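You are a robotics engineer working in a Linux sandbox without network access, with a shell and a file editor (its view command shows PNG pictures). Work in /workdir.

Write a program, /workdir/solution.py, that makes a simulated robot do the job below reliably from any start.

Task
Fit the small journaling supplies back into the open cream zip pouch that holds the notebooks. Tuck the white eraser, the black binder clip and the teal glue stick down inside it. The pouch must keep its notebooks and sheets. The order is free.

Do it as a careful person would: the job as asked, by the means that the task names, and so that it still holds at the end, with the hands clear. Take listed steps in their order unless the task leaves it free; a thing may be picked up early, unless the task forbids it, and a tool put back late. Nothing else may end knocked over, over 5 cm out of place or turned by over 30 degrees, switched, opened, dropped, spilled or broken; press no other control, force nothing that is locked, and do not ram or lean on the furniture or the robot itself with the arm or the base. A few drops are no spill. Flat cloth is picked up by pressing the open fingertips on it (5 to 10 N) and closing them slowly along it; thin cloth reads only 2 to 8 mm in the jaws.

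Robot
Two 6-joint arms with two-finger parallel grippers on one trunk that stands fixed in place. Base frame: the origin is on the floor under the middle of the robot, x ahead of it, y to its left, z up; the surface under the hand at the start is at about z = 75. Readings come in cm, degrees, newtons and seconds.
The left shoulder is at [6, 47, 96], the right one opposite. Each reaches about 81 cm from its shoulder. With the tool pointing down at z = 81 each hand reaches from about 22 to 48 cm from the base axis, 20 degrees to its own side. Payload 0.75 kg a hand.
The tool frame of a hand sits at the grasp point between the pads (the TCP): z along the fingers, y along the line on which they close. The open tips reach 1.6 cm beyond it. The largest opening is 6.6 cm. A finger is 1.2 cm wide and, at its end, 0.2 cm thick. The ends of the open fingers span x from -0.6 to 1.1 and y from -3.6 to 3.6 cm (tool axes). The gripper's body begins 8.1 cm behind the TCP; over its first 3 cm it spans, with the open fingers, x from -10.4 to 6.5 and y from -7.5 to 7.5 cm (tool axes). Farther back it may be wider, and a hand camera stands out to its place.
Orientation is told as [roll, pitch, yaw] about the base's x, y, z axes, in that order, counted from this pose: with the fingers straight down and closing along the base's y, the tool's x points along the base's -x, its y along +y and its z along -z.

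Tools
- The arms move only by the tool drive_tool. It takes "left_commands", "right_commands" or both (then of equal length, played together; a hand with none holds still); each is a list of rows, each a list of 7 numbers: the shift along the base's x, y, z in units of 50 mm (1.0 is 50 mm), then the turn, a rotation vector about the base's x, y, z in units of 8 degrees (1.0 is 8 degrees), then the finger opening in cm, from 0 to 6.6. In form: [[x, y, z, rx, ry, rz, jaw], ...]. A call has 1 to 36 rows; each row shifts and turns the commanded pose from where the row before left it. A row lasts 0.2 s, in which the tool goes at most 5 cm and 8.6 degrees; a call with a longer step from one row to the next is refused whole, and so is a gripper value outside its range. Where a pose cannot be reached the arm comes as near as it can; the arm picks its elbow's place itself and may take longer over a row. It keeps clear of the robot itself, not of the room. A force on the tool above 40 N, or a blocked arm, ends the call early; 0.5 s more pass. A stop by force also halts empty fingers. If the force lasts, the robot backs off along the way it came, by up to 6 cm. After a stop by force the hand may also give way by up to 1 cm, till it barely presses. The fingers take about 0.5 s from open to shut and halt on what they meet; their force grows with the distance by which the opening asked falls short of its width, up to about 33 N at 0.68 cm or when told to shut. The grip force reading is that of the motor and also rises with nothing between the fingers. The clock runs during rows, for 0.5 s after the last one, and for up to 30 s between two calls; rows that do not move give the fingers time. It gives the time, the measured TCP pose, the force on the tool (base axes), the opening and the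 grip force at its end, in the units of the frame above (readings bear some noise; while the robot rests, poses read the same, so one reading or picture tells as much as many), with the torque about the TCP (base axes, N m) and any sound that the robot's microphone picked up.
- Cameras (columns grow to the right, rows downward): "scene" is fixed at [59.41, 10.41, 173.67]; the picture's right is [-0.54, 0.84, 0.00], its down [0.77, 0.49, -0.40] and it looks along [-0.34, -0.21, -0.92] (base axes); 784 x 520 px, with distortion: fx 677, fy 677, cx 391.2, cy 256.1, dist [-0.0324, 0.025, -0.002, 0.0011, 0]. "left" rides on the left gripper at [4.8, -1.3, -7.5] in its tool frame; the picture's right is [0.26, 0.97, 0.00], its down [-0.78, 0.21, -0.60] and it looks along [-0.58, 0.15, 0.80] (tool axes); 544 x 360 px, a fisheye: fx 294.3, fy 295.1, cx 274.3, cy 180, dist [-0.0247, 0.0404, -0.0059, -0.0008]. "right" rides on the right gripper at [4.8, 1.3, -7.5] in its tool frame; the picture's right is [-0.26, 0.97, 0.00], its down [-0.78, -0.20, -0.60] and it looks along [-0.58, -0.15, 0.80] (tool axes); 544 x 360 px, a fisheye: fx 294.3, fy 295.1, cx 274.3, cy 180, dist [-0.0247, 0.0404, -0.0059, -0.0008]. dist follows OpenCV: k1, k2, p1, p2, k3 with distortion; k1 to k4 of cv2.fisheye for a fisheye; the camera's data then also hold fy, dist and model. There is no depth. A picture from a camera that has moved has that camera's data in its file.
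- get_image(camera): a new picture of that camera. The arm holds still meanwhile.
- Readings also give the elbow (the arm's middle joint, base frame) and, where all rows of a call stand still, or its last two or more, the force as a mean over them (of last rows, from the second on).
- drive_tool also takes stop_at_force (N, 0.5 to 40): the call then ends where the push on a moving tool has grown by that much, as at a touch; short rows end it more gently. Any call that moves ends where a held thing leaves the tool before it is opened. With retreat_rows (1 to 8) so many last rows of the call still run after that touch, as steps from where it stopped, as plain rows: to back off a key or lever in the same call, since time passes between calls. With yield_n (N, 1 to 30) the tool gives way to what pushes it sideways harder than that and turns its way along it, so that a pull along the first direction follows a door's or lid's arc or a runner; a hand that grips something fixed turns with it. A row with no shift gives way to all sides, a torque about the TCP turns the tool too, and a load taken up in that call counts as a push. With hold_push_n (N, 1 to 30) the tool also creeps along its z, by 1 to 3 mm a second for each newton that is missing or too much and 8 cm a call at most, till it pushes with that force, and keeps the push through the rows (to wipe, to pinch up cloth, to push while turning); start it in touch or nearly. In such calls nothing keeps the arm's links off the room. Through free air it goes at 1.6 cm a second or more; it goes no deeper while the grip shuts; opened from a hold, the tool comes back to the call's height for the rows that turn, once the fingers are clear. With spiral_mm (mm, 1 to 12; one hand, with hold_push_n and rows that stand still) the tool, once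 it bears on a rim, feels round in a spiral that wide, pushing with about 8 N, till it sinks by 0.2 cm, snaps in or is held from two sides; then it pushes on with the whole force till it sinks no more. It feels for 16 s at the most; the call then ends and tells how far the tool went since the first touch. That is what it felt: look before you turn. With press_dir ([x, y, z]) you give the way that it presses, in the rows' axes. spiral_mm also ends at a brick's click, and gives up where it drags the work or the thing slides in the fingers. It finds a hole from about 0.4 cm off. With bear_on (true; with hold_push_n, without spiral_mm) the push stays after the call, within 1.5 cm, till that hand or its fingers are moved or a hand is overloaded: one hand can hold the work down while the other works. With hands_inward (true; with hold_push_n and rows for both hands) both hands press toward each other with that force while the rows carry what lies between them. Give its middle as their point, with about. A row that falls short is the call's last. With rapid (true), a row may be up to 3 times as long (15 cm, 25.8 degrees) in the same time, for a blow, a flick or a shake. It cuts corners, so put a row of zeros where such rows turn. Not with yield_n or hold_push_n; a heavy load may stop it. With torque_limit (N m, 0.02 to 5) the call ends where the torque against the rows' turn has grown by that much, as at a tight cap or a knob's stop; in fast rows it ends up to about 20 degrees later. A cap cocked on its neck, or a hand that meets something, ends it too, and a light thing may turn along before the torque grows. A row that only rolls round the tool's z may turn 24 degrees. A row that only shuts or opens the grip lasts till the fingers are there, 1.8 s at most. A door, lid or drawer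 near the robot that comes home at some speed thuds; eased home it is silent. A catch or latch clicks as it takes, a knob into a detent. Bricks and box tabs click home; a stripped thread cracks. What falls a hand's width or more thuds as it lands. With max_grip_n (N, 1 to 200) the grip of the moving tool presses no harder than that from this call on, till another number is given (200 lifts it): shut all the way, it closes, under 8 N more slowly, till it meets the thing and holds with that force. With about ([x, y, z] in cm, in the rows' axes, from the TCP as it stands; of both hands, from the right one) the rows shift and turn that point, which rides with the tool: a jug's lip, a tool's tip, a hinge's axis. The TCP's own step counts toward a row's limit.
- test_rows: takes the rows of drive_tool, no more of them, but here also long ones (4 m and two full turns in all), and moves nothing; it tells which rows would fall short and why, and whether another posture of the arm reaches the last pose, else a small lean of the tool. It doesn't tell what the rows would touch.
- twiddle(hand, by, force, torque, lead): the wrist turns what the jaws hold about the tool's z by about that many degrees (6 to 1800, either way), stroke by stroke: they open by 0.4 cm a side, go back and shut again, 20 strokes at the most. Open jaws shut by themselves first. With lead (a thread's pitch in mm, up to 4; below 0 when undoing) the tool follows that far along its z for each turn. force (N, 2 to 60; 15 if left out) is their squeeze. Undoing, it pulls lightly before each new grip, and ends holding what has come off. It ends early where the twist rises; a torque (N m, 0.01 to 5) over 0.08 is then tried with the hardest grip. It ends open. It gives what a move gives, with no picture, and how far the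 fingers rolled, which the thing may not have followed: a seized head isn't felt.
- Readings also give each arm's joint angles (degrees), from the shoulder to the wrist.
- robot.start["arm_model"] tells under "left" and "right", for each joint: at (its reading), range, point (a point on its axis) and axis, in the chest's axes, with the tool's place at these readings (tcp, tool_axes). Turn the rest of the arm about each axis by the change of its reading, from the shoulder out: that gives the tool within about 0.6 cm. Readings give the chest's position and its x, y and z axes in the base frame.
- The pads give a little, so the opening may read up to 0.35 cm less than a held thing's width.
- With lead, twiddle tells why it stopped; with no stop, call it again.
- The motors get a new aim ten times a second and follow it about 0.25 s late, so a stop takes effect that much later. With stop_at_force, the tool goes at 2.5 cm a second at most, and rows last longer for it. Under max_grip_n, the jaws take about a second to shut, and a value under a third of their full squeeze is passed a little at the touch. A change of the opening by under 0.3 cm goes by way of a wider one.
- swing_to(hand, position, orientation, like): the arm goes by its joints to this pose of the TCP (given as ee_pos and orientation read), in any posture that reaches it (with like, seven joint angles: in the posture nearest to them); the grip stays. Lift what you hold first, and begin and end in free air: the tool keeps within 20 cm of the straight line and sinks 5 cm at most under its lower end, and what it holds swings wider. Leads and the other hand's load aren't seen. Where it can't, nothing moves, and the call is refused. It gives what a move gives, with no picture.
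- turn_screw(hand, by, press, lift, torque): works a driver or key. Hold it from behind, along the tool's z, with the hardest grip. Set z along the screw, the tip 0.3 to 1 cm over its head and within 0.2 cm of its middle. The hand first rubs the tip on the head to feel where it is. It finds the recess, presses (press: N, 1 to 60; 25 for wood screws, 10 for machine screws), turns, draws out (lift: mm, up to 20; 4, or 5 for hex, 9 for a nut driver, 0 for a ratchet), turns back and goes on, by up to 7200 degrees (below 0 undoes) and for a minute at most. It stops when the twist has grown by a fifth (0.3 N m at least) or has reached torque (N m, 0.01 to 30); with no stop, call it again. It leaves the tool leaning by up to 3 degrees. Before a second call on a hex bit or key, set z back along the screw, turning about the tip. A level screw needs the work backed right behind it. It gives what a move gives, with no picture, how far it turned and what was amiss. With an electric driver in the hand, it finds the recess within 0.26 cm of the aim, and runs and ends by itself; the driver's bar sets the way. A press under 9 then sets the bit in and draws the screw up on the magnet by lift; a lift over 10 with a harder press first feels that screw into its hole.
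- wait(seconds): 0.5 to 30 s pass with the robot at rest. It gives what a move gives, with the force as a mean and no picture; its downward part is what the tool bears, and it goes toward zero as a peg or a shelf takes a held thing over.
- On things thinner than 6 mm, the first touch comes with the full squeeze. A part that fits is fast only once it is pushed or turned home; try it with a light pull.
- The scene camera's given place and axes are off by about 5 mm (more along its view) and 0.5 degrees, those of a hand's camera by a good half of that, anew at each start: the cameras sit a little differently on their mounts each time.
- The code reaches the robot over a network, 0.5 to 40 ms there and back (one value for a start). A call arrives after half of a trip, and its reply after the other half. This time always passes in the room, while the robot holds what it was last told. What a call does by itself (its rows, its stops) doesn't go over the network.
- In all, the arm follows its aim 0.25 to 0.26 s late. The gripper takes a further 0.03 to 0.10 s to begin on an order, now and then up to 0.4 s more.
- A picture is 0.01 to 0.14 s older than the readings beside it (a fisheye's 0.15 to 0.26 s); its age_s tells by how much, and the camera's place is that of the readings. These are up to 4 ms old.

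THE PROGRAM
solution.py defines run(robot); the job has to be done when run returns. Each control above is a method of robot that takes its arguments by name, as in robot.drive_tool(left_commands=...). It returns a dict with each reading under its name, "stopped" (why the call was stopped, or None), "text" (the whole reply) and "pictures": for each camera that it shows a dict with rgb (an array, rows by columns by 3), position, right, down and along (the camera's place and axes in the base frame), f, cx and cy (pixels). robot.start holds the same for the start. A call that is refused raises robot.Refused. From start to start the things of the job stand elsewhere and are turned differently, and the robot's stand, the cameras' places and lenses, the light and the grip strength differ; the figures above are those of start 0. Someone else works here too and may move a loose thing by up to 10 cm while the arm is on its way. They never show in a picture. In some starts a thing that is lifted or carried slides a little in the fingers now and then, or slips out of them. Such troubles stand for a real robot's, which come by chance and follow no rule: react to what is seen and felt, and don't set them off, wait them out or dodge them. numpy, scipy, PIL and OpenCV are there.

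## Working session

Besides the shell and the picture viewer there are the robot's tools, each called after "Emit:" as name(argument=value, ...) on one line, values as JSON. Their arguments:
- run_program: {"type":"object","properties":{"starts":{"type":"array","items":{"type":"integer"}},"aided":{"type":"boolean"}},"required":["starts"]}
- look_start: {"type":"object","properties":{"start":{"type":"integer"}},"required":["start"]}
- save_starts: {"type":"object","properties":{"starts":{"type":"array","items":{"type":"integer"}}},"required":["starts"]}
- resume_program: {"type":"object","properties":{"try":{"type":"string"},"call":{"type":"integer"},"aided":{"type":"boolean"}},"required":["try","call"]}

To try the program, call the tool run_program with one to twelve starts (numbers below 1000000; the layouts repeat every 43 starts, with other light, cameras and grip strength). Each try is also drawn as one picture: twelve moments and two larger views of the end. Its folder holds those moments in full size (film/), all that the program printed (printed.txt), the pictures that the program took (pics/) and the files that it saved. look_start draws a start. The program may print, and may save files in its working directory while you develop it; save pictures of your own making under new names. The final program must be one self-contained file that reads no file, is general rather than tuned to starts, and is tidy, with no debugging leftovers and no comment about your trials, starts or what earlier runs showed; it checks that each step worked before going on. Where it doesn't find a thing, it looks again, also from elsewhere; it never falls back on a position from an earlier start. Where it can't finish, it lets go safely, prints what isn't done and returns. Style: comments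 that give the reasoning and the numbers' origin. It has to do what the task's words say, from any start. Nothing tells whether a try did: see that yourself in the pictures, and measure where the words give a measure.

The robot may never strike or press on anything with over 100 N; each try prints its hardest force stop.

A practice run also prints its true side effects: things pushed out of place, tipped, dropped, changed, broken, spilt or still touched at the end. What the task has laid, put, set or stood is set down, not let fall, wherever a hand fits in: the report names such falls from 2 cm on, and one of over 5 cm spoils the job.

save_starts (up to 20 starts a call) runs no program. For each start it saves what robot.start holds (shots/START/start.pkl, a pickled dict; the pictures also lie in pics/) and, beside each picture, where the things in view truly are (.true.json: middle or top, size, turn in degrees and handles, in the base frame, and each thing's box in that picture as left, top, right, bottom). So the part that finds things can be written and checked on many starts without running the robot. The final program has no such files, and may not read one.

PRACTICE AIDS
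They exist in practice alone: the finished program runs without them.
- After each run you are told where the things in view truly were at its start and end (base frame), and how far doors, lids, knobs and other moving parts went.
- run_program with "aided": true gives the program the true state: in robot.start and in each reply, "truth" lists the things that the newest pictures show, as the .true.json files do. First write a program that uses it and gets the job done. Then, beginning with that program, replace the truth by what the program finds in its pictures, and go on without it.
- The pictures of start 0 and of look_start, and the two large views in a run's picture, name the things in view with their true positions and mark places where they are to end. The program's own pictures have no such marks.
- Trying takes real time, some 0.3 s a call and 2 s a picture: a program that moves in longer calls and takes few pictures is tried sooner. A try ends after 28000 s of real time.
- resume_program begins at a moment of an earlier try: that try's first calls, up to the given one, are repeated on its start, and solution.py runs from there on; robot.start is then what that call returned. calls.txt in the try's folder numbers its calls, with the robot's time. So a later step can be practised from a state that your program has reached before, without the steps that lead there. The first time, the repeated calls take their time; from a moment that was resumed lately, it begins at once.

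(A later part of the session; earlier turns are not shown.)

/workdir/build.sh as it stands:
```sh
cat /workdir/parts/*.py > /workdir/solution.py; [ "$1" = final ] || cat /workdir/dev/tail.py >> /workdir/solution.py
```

```bash
cd /workdir && cat dev/resume.py; for s in 131 147 151 140; do echo "## $s"; awk '/^==/{on=(substr($2,1,2)=="er")} on&&(/^take|taken|check_load|sight_pouch|^tuck/)' runs/033_start$s/log.txt | head -12; done
```

```text
"""usage: resume.py RUN PIC gl,er,bi  -> solution.py that goes on from the drive call before PIC"""
import sys,os,pickle,numpy as np
run,pic,what=sys.argv[1:4]
R=pickle.load(open(f'/workdir/runs/{run}/rec.pkl','rb')); r=next(x for x in R if x['kind']=='pic' and x['pic']==pic)
n=max(x['n'] for x in R if x['kind']=='drive' and x['n']<int(pic.split('_')[0]))
L=lambda p:(np.round(p[0],3).tolist(),np.round(p[1],5).tolist())
st=pickle.load(open('/workdir/shots/0/start.pkl','rb'))
def plain(v):
    if isinstance(v,dict): return {k:plain(x) for k,x in v.items() if k not in('rgb','truth','text')}
    if isinstance(v,(list,tuple)): return [plain(x) for x in v]
    return v.tolist() if hasattr(v,'tolist') else v
os.system('sh /workdir/build.sh')
open('/workdir/solution.py','a').write(f'''
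_ST={plain(st)!r}
for _p in _ST['pictures'].values(): _p['rgb']=np.zeros((4,4,3))
def _run(robot):
    now=robot.start; robot.start=dict(_ST); robot.start['chest position']=now.get('chest position',_ST['chest position']); job=Job(robot); _S['n']={n}
    for a in job.arms: a.read(now); a.commanded=a.pose
    P=lambda p:Pose(p[0],np.array(p[1])); job.pouch=P({L(r['pouch'])!r}); SUP={{s.name[:2]:s for s in ROUTES}}
    load={(r['load'][0][:2],L(r['load'][1])) if r['load'] else None!r}
    if load:
        a=job.arms[{int('right' in pic)}]; a.load=Load(SUP[load[0]],P(load[1])); a.jaw=0; a.source=a.pose
    job.left_out=[SUP[k] for k in {what.split(',')!r}]
    for s in list(job.left_out): job.stow(s)
''')
print('call',n)
## 131
take left hd-125 tilt30 open6.0 cost8.5 comfort25 q[  44.   25.  127.   55.   37. -129.]
  taken gap 2.11 foot[-2.1  0.1  2.9] tilt61
take right hd56 tilt32 open6.0 cost3.0 comfort31 q[ 69.  48.  78. -17.  24.  26.]
  taken gap 2.07 foot[-3.8 -0.   3.6] tilt56
  140_right sight_pouch ca q0.61 r0.00 v0.57 d[-1.9  0.3 -0.1] w[-1.  0.  2.]
  142_right sight_pouch ca q0.49 r0.00 v1.00 d[-0.3 -0.4  0.1] w[-0.  1.  0.]
  144_right check_load foot[-3.9 -0.   3.9] tilt57 lean-0
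  144_right sight_pouch ca q0.19 r0.00 v0.19 d[-0.4  0.   0.4] w[ 1. -0.  1.]
tuck right q[37. 39. 76. 73. 22. 75.] tilt57 foot[-3.9 -0.   3.9]
## 147
take left hd159 tilt15 open6.0 cost0.0 comfort35 q[  49.   32.  105.    9.   56. -157.]
  taken gap 2.13 foot[3.5 0.  0.2] tilt-106
take right hd71 tilt38 open6.0 cost0.0 comfort29 q[68. 58. 61.  5. 24. -7.]
take left hd-112 tilt30 open6.0 cost2.8 comfort32 q[  41.   23.  130.   64.   32. -128.]
  taken gap 2.1 foot[-3.7 -0.   3.7] tilt60
take right hd94 tilt38 open6.0 cost0.0 comfort35 q[ 40.  49.  79.  51.  40. -91.]
  taken gap 2.1 foot[-3.3  0.   4.4] tilt52
  194_right sight_pouch ca q0.52 r0.00 v0.71 d[-1.6  0.  -0.5] w[-2. -1.  2.]
  196_right sight_pouch ca q0.52 r0.00 v1.00 d[-0.3 -0.4  0. ] w[-1. -1.  0.]
  198_right check_load foot[-3.6 -0.   5. ] tilt50 lean1
  198_right sight_pouch ca q0.22 r0.00 v0.26 d[0.6 0.1 0.8] w[ 0. -0.  1.]
tuck right q[37. 40. 71. 55. 23. 93.] tilt50 foot[-3.6 -0.   5. ]
## 151
take right hd77 tilt38 open6.0 cost7.0 comfort25 q[  40.   33.  114.   88.   22. -118.]
  taken gap 2.09 foot[-3.5 -0.   4.1] tilt53
  093_right sight_pouch ca q0.51 r0.00 v0.64 d[-1.8 -0.5 -0.6] w[ 0. -2.  3.]
  095_right sight_pouch ca q0.50 r0.00 v1.00 d[-0.3 -0.3 -0.3] w[-2. -1.  1.]
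  097_right check_load foot[-3.8 -0.1  4.2] tilt54 lean-1
  097_right sight_pouch ca q0.28 r0.00 v0.24 d[0.3 0.7 0.8] w[ 0. -1.  1.]
tuck right q[31. 33. 81. 62. 41. 86.] tilt54 foot[-3.8 -0.1  4.2]
## 140
take right hd54 tilt15 open6.0 cost0.0 comfort35 q[60. 38. 94. -3. 34.  9.]
  taken gap 2.11 foot[ 3.3  0.  -0.2] tilt-104
take right hd51 tilt15 open5.0 cost0.0 comfort35 q[59. 38. 93. -3. 34. 10.]
  taken gap 1.06 foot[-3.2 -0.   0.5] tilt77
take right hd115 tilt38 open5.0 cost0.0 comfort35 q[  44.   41.   97.   57.   44. -113.]
  taken gap 1.06 foot[-3.9 -0.   3.7] tilt52
  188_right sight_pouch ca q0.46 r0.00 v0.73 d[ 0.7 -0.4  0.6] w[-0.  4. -5.]
  190_right sight_pouch ca q0.40 r0.00 v1.00 d[ 0.3 -0.2 -0.1] w[ 1. -0. -1.]
  192_right check_load foot[-2.5 -0.   5.5] tilt42 lean-1
  196_right sight_pouch ca q0.53 r0.00 v0.84 d[ 0.6 -0.2  0.6] w[-0.  2. -5.]
  198_right sight_pouch ca q0.51 r0.00 v0.86 d[ 0.1  0.1 -0. ] w[-0.  0. -1.]
  200_right check_load foot[-1.8 -0.2  7.3] tilt28 lean-0
```

```bash
cd /workdir && python dev/resume.py 033_start151 093_right er,bi; sed -n 88,96p runs/033_start151/calls.txt | cut -c1-150; python dev/hov.py 033_start140 188_right 192_right 196_right 200_right 242_right 250_right
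```

```text
call 92
88 123.5 s drive_tool
89 125.0 s drive_tool
90 127.2 s drive_tool
91 132.7 s drive_tool
92 133.6 s drive_tool
93 133.7 s get_image
94 135.5 s drive_tool
95 135.5 s get_image
96 139.2 s drive_toolTraceback (most recent call last):
  File "/workdir/dev/hov.py", line 21, in <module>
    else: ims.append(hov(run,[k for k in run.pics if int(k[:3])==int(a)][0]))
                                                                 ~~~^^^
ValueError: invalid literal for int() with base 10: '188_right'
```

View /workdir/view/m.png

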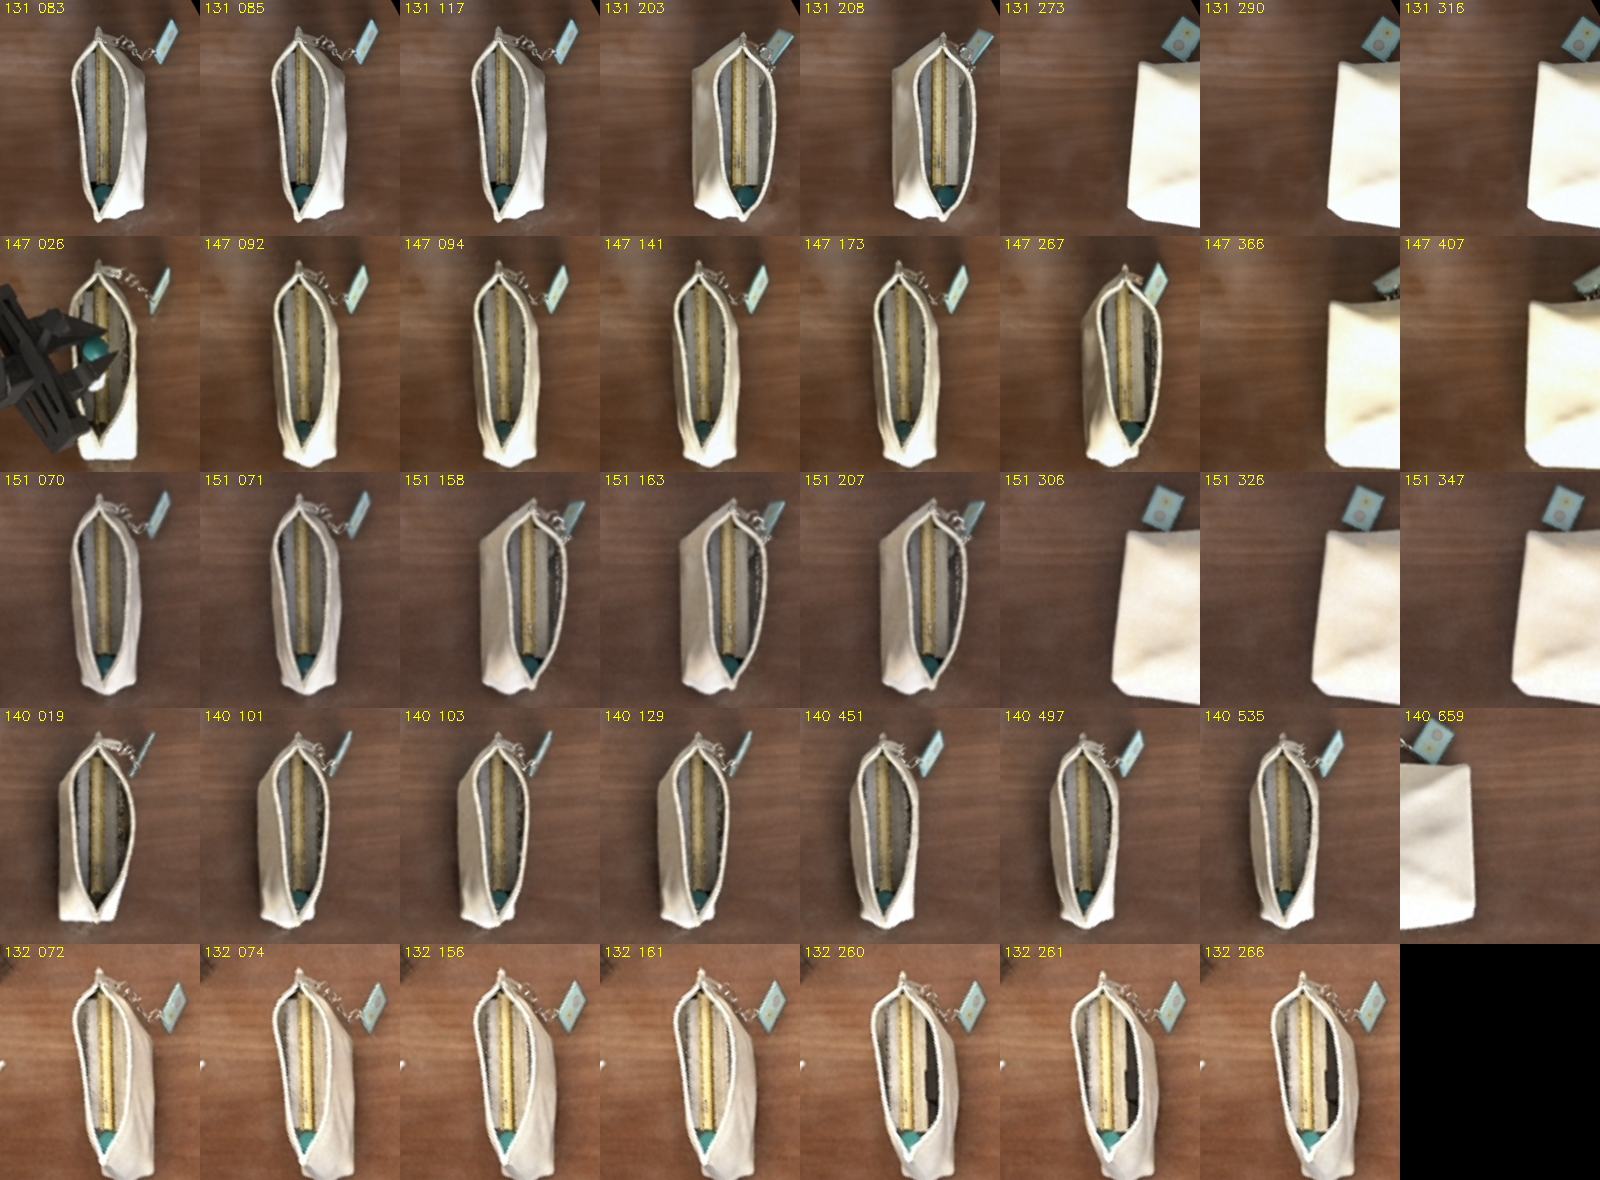

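```bash
cd /workdir && python dev/hov.py 033_start140 188 192 196 200 242 250; cat dev/hov.py
```

```text
"hov.py RUN pic pic ... : pictures with the pouch fit (green), its guess (blue) and the load (magenta)"
exec(open('/workdir/dev/lib.py').read())
def hov(run,k,scale=1.45):
    P=run.pic(k); im=cv2.resize(np.uint8(P.rgb[...,::-1]),None,fx=scale,fy=scale,interpolation=cv2.INTER_CUBIC)
    def dr(shape,p,col,n):
        for u in P.pixels(p.place(shape.outline(p.local(P.camera.origin),n)[0]))*scale: cv2.circle(im,tuple(np.int32(u*16)),14,col,-1,cv2.LINE_AA,4)
    fs=[r for r in run.fits if r['pic']==k]
    for r in fs:
        if 'pouch' in r['name']: dr(POUCH_SHAPE,Pose(*r['guess']),(255,128,0),90); dr(POUCH_SHAPE,Pose(*r['pose']),(0,255,0),140)
    ks=list(run.pics); nxt=run.pics[ks[min(ks.index(k)+1,len(ks)-1)]]
    L=[r for r in fs if r['who']=='<genexpr>']
    if L:
        r=max(L,key=lambda r:r['q']); dr(SUP[r['name']].held_shape,Pose(*r['pose']),(255,0,255),60)
    elif run.pics[k]['load']:
        n,p=run.pics[k]['load']; dr(SUP[n].held_shape,P.tool@Pose(*p),(0,0,255),60)
    cv2.putText(im,run.name+' '+k,(3,15),0,.5,(0,255,255)); return im
if __name__=='__main__':
    ims=[]
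    for a in sys.argv[1:]:
        if 'start' in a: run=Run(a)
        else: ims.append(hov(run,[k for k in run.pics if int(k[:3])==int(a)][0]))
    show(ims,2)
```

View /workdir/view/m.png

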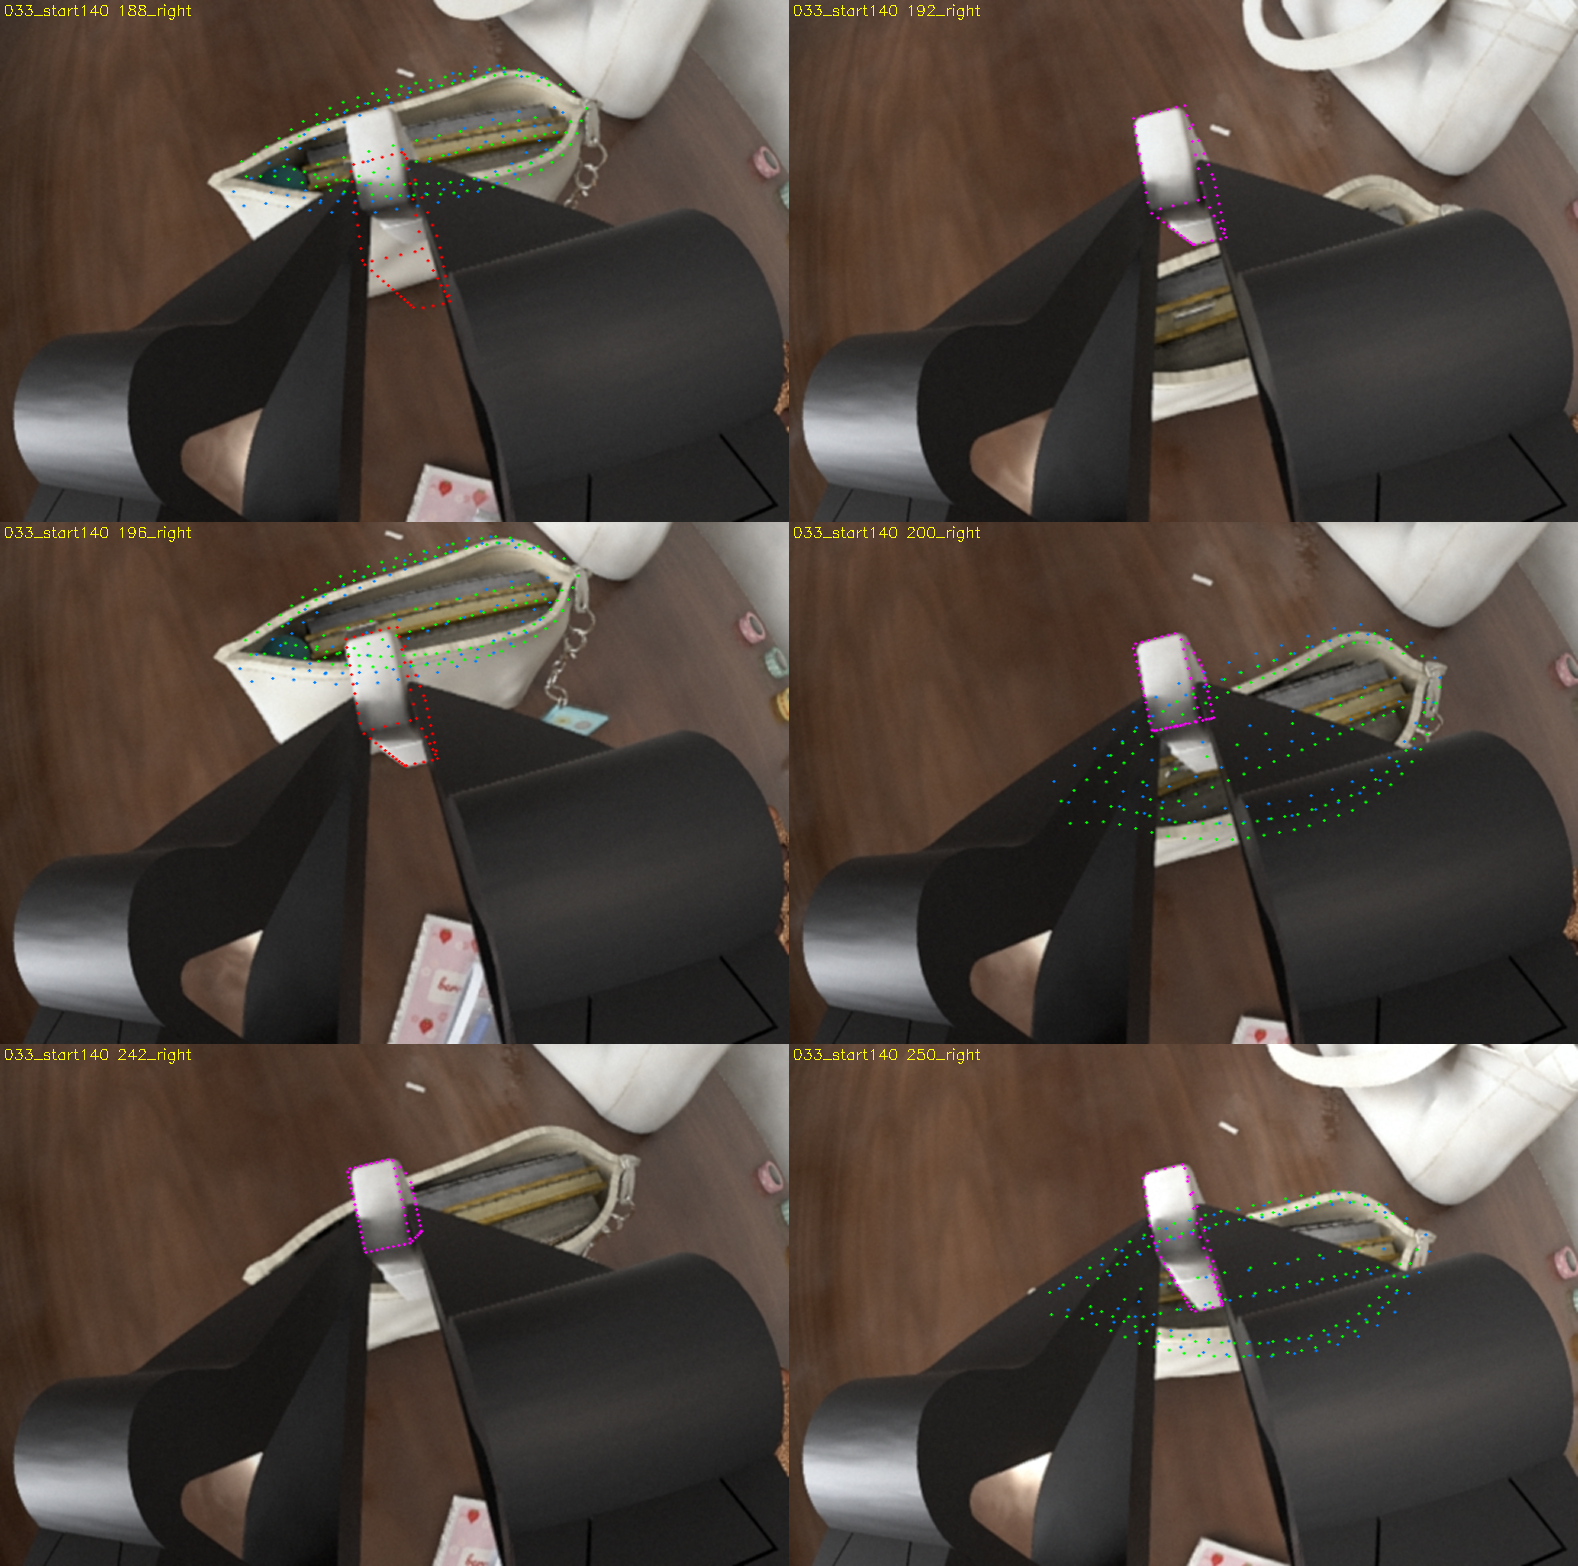

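Emit:
resume_program(try="033_start151", call=92, aided=true)

```text
start 151: the program ran to its end; ended at 407 s after 220 calls; force stops 1, the hardest at 40 N; side effects: none; picture: runs/034_start151/film.png
truly, at the start (base frame, cm): glue stick middle [26.8, 17.7, 79.8], turned -149.0 degrees; canvas zip pouch middle [57.1, -5.5, 80.8]; eraser middle [38.0, -8.5, 75.6], turned -121.0 degrees; binder clip middle [27.7, 5.2, 75.8], turned 131.0 degrees; white memo book cover middle [58.0, -3.3, 80.4], turned to -0.0 degrees (shut 0.0, open 180.0); black sticker album cover middle [57.9, -2.8, 80.0], turned to -0.0 degrees (shut 0.0, open 180.0); black sticker album middle [57.9, -3.1, 79.9], turned -97.0 degrees; white memo book middle [57.9, -4.0, 80.3], turned -90.0 degrees; yellow notebook cover middle [57.8, -4.9, 80.7], turned to 0.0 degrees (shut 0.0, open 180.0); sticker sheet middle [56.3, -8.0, 80.7], its own corners [[50.5, -7.3, 75.1], [62.0, -8.9, 75.1], [62.1, -8.5, 86.2], [50.6, -7.0, 86.2]], 10% lying open; yellow notebook middle [57.7, -5.6, 80.8], turned 82.0 degrees; grey notebook cover middle [57.1, -6.2, 80.3], turned to -0.0 degrees (shut 0.0, open 180.0); sticker sheet middle [56.3, -7.8, 80.5], its own corners [[50.2, -7.1, 75.1], [62.3, -8.7, 75.1], [62.4, -8.5, 85.9], [50.3, -6.9, 85.9]], 10% lying open; kraft card middle [56.6, -8.2, 80.7], its own corners [[52.2, -7.8, 75.1], [61.1, -8.9, 75.1], [61.1, -8.5, 86.3], [52.2, -7.4, 86.3]], 12% lying open; grey notebook middle [57.0, -7.0, 80.2], turned 83.0 degrees
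truly, at the end (base frame, cm): glue stick middle [49.4, -4.2, 80.6], turned -178.0 degrees; canvas zip pouch middle [57.4, -5.6, 80.6]; eraser middle [60.8, -8.7, 78.5], turned -2.0 degrees; binder clip middle [55.0, -7.5, 84.2], turned 4.0 degrees; sticker sheet middle [56.8, -7.9, 80.5], its own corners [[50.7, -7.4, 75.1], [62.8, -8.4, 75.1], [62.9, -8.2, 85.9], [50.7, -7.7, 85.9]], 13% lying open; grey notebook middle [57.6, -6.7, 80.3], turned 83.0 degrees; grey notebook cover middle [57.7, -5.8, 80.3], turned to -0.0 degrees (shut 0.0, open 180.0); yellow notebook middle [58.3, -5.3, 80.8], turned 84.0 degrees; pink sticker book cover middle [49.4, -28.4, 75.5], turned to -0.0 degrees (shut 0.0, open 180.0); pink sticker book middle [49.3, -28.3, 75.2], turned -45.0 degrees; yellow notebook cover middle [58.4, -4.6, 80.7], turned to -0.0 degrees (shut 0.0, open 180.0); white memo book middle [58.0, -3.9, 80.3], turned 84.0 degrees; white memo book cover middle [58.1, -3.3, 80.3], turned to -0.0 degrees (shut 0.0, open 180.0); pen middle [46.0, -32.1, 76.0], turned -142.0 degrees; black sticker album middle [58.2, -3.1, 79.9], turned 84.0 degrees; black sticker album cover middle [58.2, -2.8, 79.9], turned to -0.0 degrees (shut 0.0, open 180.0)
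truly, parts that move: white memo book cover turns from 0 (shut) to 180 (open) degrees: -0 at the start, -0 to -0 on the way, -0 at the end; black sticker album cover turns from 0 (shut) to 180 (open) degrees: -0 at the start, -0 to -0 on the way, -0 at the end; yellow notebook cover turns from 0 (shut) to 180 (open) degrees: 0 at the start, 0 to 0.2 on the way, -0 at the end; grey notebook cover turns from 0 (shut) to 180 (open) degrees: -0 at the start, -0 to -0 on the way, -0 at the end; zip pull turns from 0 (shut) to 25 (open) degrees: -5.5 at the start, -5.5 to 25 on the way, 25 at the end; lobster clasp turns from 0 (shut) to 110 (open) degrees: -1.4 at the start, -27 to -1.4 on the way, -17.8 at the end; pink sticker book cover turns from 0 (shut) to 180 (open) degrees: -0 at the start, -0 to -0 on the way, -0 at the end; key ring turns from 0 (shut) to 120 (open) degrees: -28.1 at the start, -28.1 to -4.2 on the way, -20 at the end
```

```bash
cd /workdir && cut -c1-200 runs/034_start151/log.txt | sed -E 's/believed centre\[[^]]*\] //; s/ +/ /g'
```

```text
 095_right sight_pouch ca q0.52 r0.00 v0.61 d[-1.8 -0.5 -0.7] w[ 0. -1. 4.]
 097_right sight_pouch ca q0.39 r0.00 v1.00 d[-0.2 -0.2 -0.2] w[-1. 0. 1.]
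 099_right check_load foot[-3.8 -0.1 4.2] tilt54 lean-1
 099_right sight_pouch ca q0.45 r0.00 v0.29 d[0.7 1.2 0.3] w[0. 0. 1.]
tuck right q[30. 33. 81. 61. 41. 86.] tilt54 foot[-3.8 -0.1 4.2]
 true pouch [57.5 -5.7 0. ] -3
 foot[-4.7 -0.6 88.7] | er[-4.5 -0.6 91.8] t90 [88.7, 95.0] kr-2.6 gr-1.5 ye-0.2
 foot[ 2.2 -0.2 88.2] | er[ 2.3 -0.6 91.4] t91 [88.3, 94.6] kr-2.6 gr-1.5 ye-0.2
 sink False
 foot[ 2. -0.7 85.7] | er[ 2.3 -1. 89. ] t90 [85.9, 92.1] kr-2.7 gr-1.6 ye-0.3
 hop
 foot[ 1.8 -0.9 85.9] | er[ 2.1 -1.2 89.1] t89 [86.0, 92.3] kr-2.6 gr-1.5 ye-0.2
 foot[ 2.1 -3.3 85.8] | er[ 2.2 -3.7 89. ] t90 [85.9, 92.2] kr-3.3 gr-1.6 ye-0.3
 sink True
 foot[ 1.8 -3.4 84.3] | er[ 1.9 -3.8 87.5] t90 [84.4, 90.7] kr-3.6 gr-1.6 ye-0.3
 sink True
 foot[ 2.5 -3.3 81.6] | er[ 2.6 -3.8 84.8] t91 [81.7, 88.0] kr-3.9 gr-1.7 ye-0.4
 gone True 1.19
 END gl[-8.1 0.7 80.6] t4 [75.7, 85.6] | er[ 2.8 -3.2 79.2] t92 [76.0, 82.4] | bi[-30.4 9.3 75.8] t0 [75.0, 76.7] [57.5, -5.9, 80.6]
 confirm eraser t=191.1
 163_scene find_pouch ca q0.44 r0.00 v1.00 d[-0.2 -0.4 -0.1] w[ 0. -0. 0.]
 163_scene cand er 0.38/0.17@[ 70 -14] true [60.1, -9.0, 79.2] -23.0
 166_right cand er true [60.1, -9.0, 79.2] -23.0
== binder clip t=206.4
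 168_scene find_pouch ca q0.45 r0.00 v1.00 d[-0. -0. -0.] w[ 0. -0. -0.]
 168_scene cand bi true [27.7, 5.2, 75.8] 131.0
 171_right cand bi true [27.7, 5.2, 75.8] 131.0
 175_left cand bi 0.22/0.19@[ 62 -53] true [27.7, 5.2, 75.8] 131.0
 179_right cand bi 0.22/0.78@[ 63 -20] true [27.7, 5.2, 75.8] 131.0
 182_right cand bi true [27.7, 5.2, 75.8] 131.0
 185_right cand bi 0.39/0.37@[60 50] 0.31/0.38@[66 56] 0.27/0.38@[66 56] true [27.7, 5.2, 75.8] 131.0
 189_left cand bi true [27.7, 5.2, 75.8] 131.0
 192_left cand bi true [27.7, 5.2, 75.8] 131.0
 196_right cand bi true [27.7, 5.2, 75.8] 131.0
 200_left cand bi true [27.7, 5.2, 75.8] 131.0
 204_right cand bi 0.34/0.68@[28 4]* 0.39/0.35@[65 67] 0.29/0.19@[72 50] true [27.7, 5.2, 75.8] 131.0
 208_left cand bi 0.40/0.44@[27 4]* true [27.7, 5.2, 75.8] 131.0
 168_scene sharpened bi q0.26 r-0.14 v1.00 d[-1. 1.1 -0. ] w[0. 0. 2.]
 located [26.8 4.5 75.8] -138
take left hd-138 tilt38 open6.6 cost0.0 comfort35 q[ 46. 42. 93. 47. 57. -123.]
 211_left take bi q0.66 r0.85 v1.00 d[-0.8 0.8 0.2] w[0. 1. 4.]
 211_left take bi q0.46 r0.84 v0.99 d[ 0.5 -0. -0. ] w[ 0. -0. -1.]
 213_left take bi q0.66 r0.83 v1.00 d[-0. -0. -0.1] w[-0. -1. -0.]
 215_left take bi q0.65 r0.89 v1.00 d[-0.1 -0. 0. ] w[-0. -1. 0.]
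 sink False
 taken gap 3.09 foot[-3.2 -0. 4. ] tilt53
 226_left sight_pouch ca q0.64 r0.00 v0.60 d[0. 0.8 0.3] w[1. 0. 3.]
 228_left sight_pouch ca q0.57 r0.00 v1.00 d[ 0.1 -0. -0. ] w[ 0. -0. 0.]
 230_left check_load foot[-3.5 -0.3 4.9] tilt53 lean0
 230_left sight_pouch ca q0.45 r0.00 v0.28 d[-0.4 0.2 0. ] w[-0. -0. -1.]
tuck left q[42. 42. 69. 64. 25. 85.] tilt53 foot[-3.5 -0.3 4.9]
 foot[-4. -1. 88.3] | bi[-5.4 -0.6 91.1] t94 [88.1, 94.2] gr-1.5 ye-0.2
 foot[-1.2 -0.4 88.1] | bi[-2.5 -0. 91. ] t94 [87.9, 94.1] gr-1.5 ye-0.2
 sink False
 foot[-1.5 0. 85.1] | bi[-2.6 0.3 88.1] t92 [85.0, 91.1] kr-3.3 gr-1.2 ye0.1
 hop
 foot[-1.6 0.1 85.7] | bi[-2.8 0.3 88.6] t92 [85.5, 91.6] kr-3.4 gr-1.4 ye0.0
 foot[-1.1 -2.9 85.4] | bi[-2.6 -2.6 88.2] t94 [85.1, 91.3] gr-1.5 ye-0.1
 sink True
 foot[-1.1 -3. 84.2] | bi[-2.6 -2.7 87.1] t94 [84.0, 90.2] kr-3.7 gr-1.5 ye-0.1
 sink True
 foot[-0.9 -2.7 82.2] | bi[-2.4 -2.4 85.1] t95 [82.0, 88.2] kr-3.7 gr-1.5 ye-0.2
 sink poke
 hop
 foot[-0.7 -2.2 83.2] | bi[-2.3 -2. 85. ] t105 [81.9, 88.2] kr-3.5 gr-1.4 ye-0.1
 sink False
 foot[-0.8 -2. 82.1] | bi[-2.2 -1.8 84.1] t110 [81.0, 87.1] kr-3.2 gr-0.8 ye0.6
 306_scene find_pouch ca q0.46 r0.00 v1.00 d[-0.1 0.9 0.1] w[ 0. -0. -0.]
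 on books False
 END gl[-8.2 1.1 80.6] t1 [75.7, 85.5] | er[ 3.5 -2.8 78.5] t88 [75.2, 81.8] | bi[-2.4 -1.9 84.2] t101 [81.0, 87.3] [57.4, -5.6, 80.6]
 confirm binder clip t=397.9
 309_scene find_pouch ca q0.47 r0.00 v1.00 d[ 0. 0. -0.] w[0. 0. 0.]
 309_scene cand bi true [55.0, -7.5, 84.2] 4.0
 312_right cand bi true [55.0, -7.5, 84.2] 4.0
cpu 32
```

```bash
cd /workdir && python dev/hov.py 033_start131 142 144 033_start147 196 198 033_start151 97 034_start151 99
```

```text
(no output)
```

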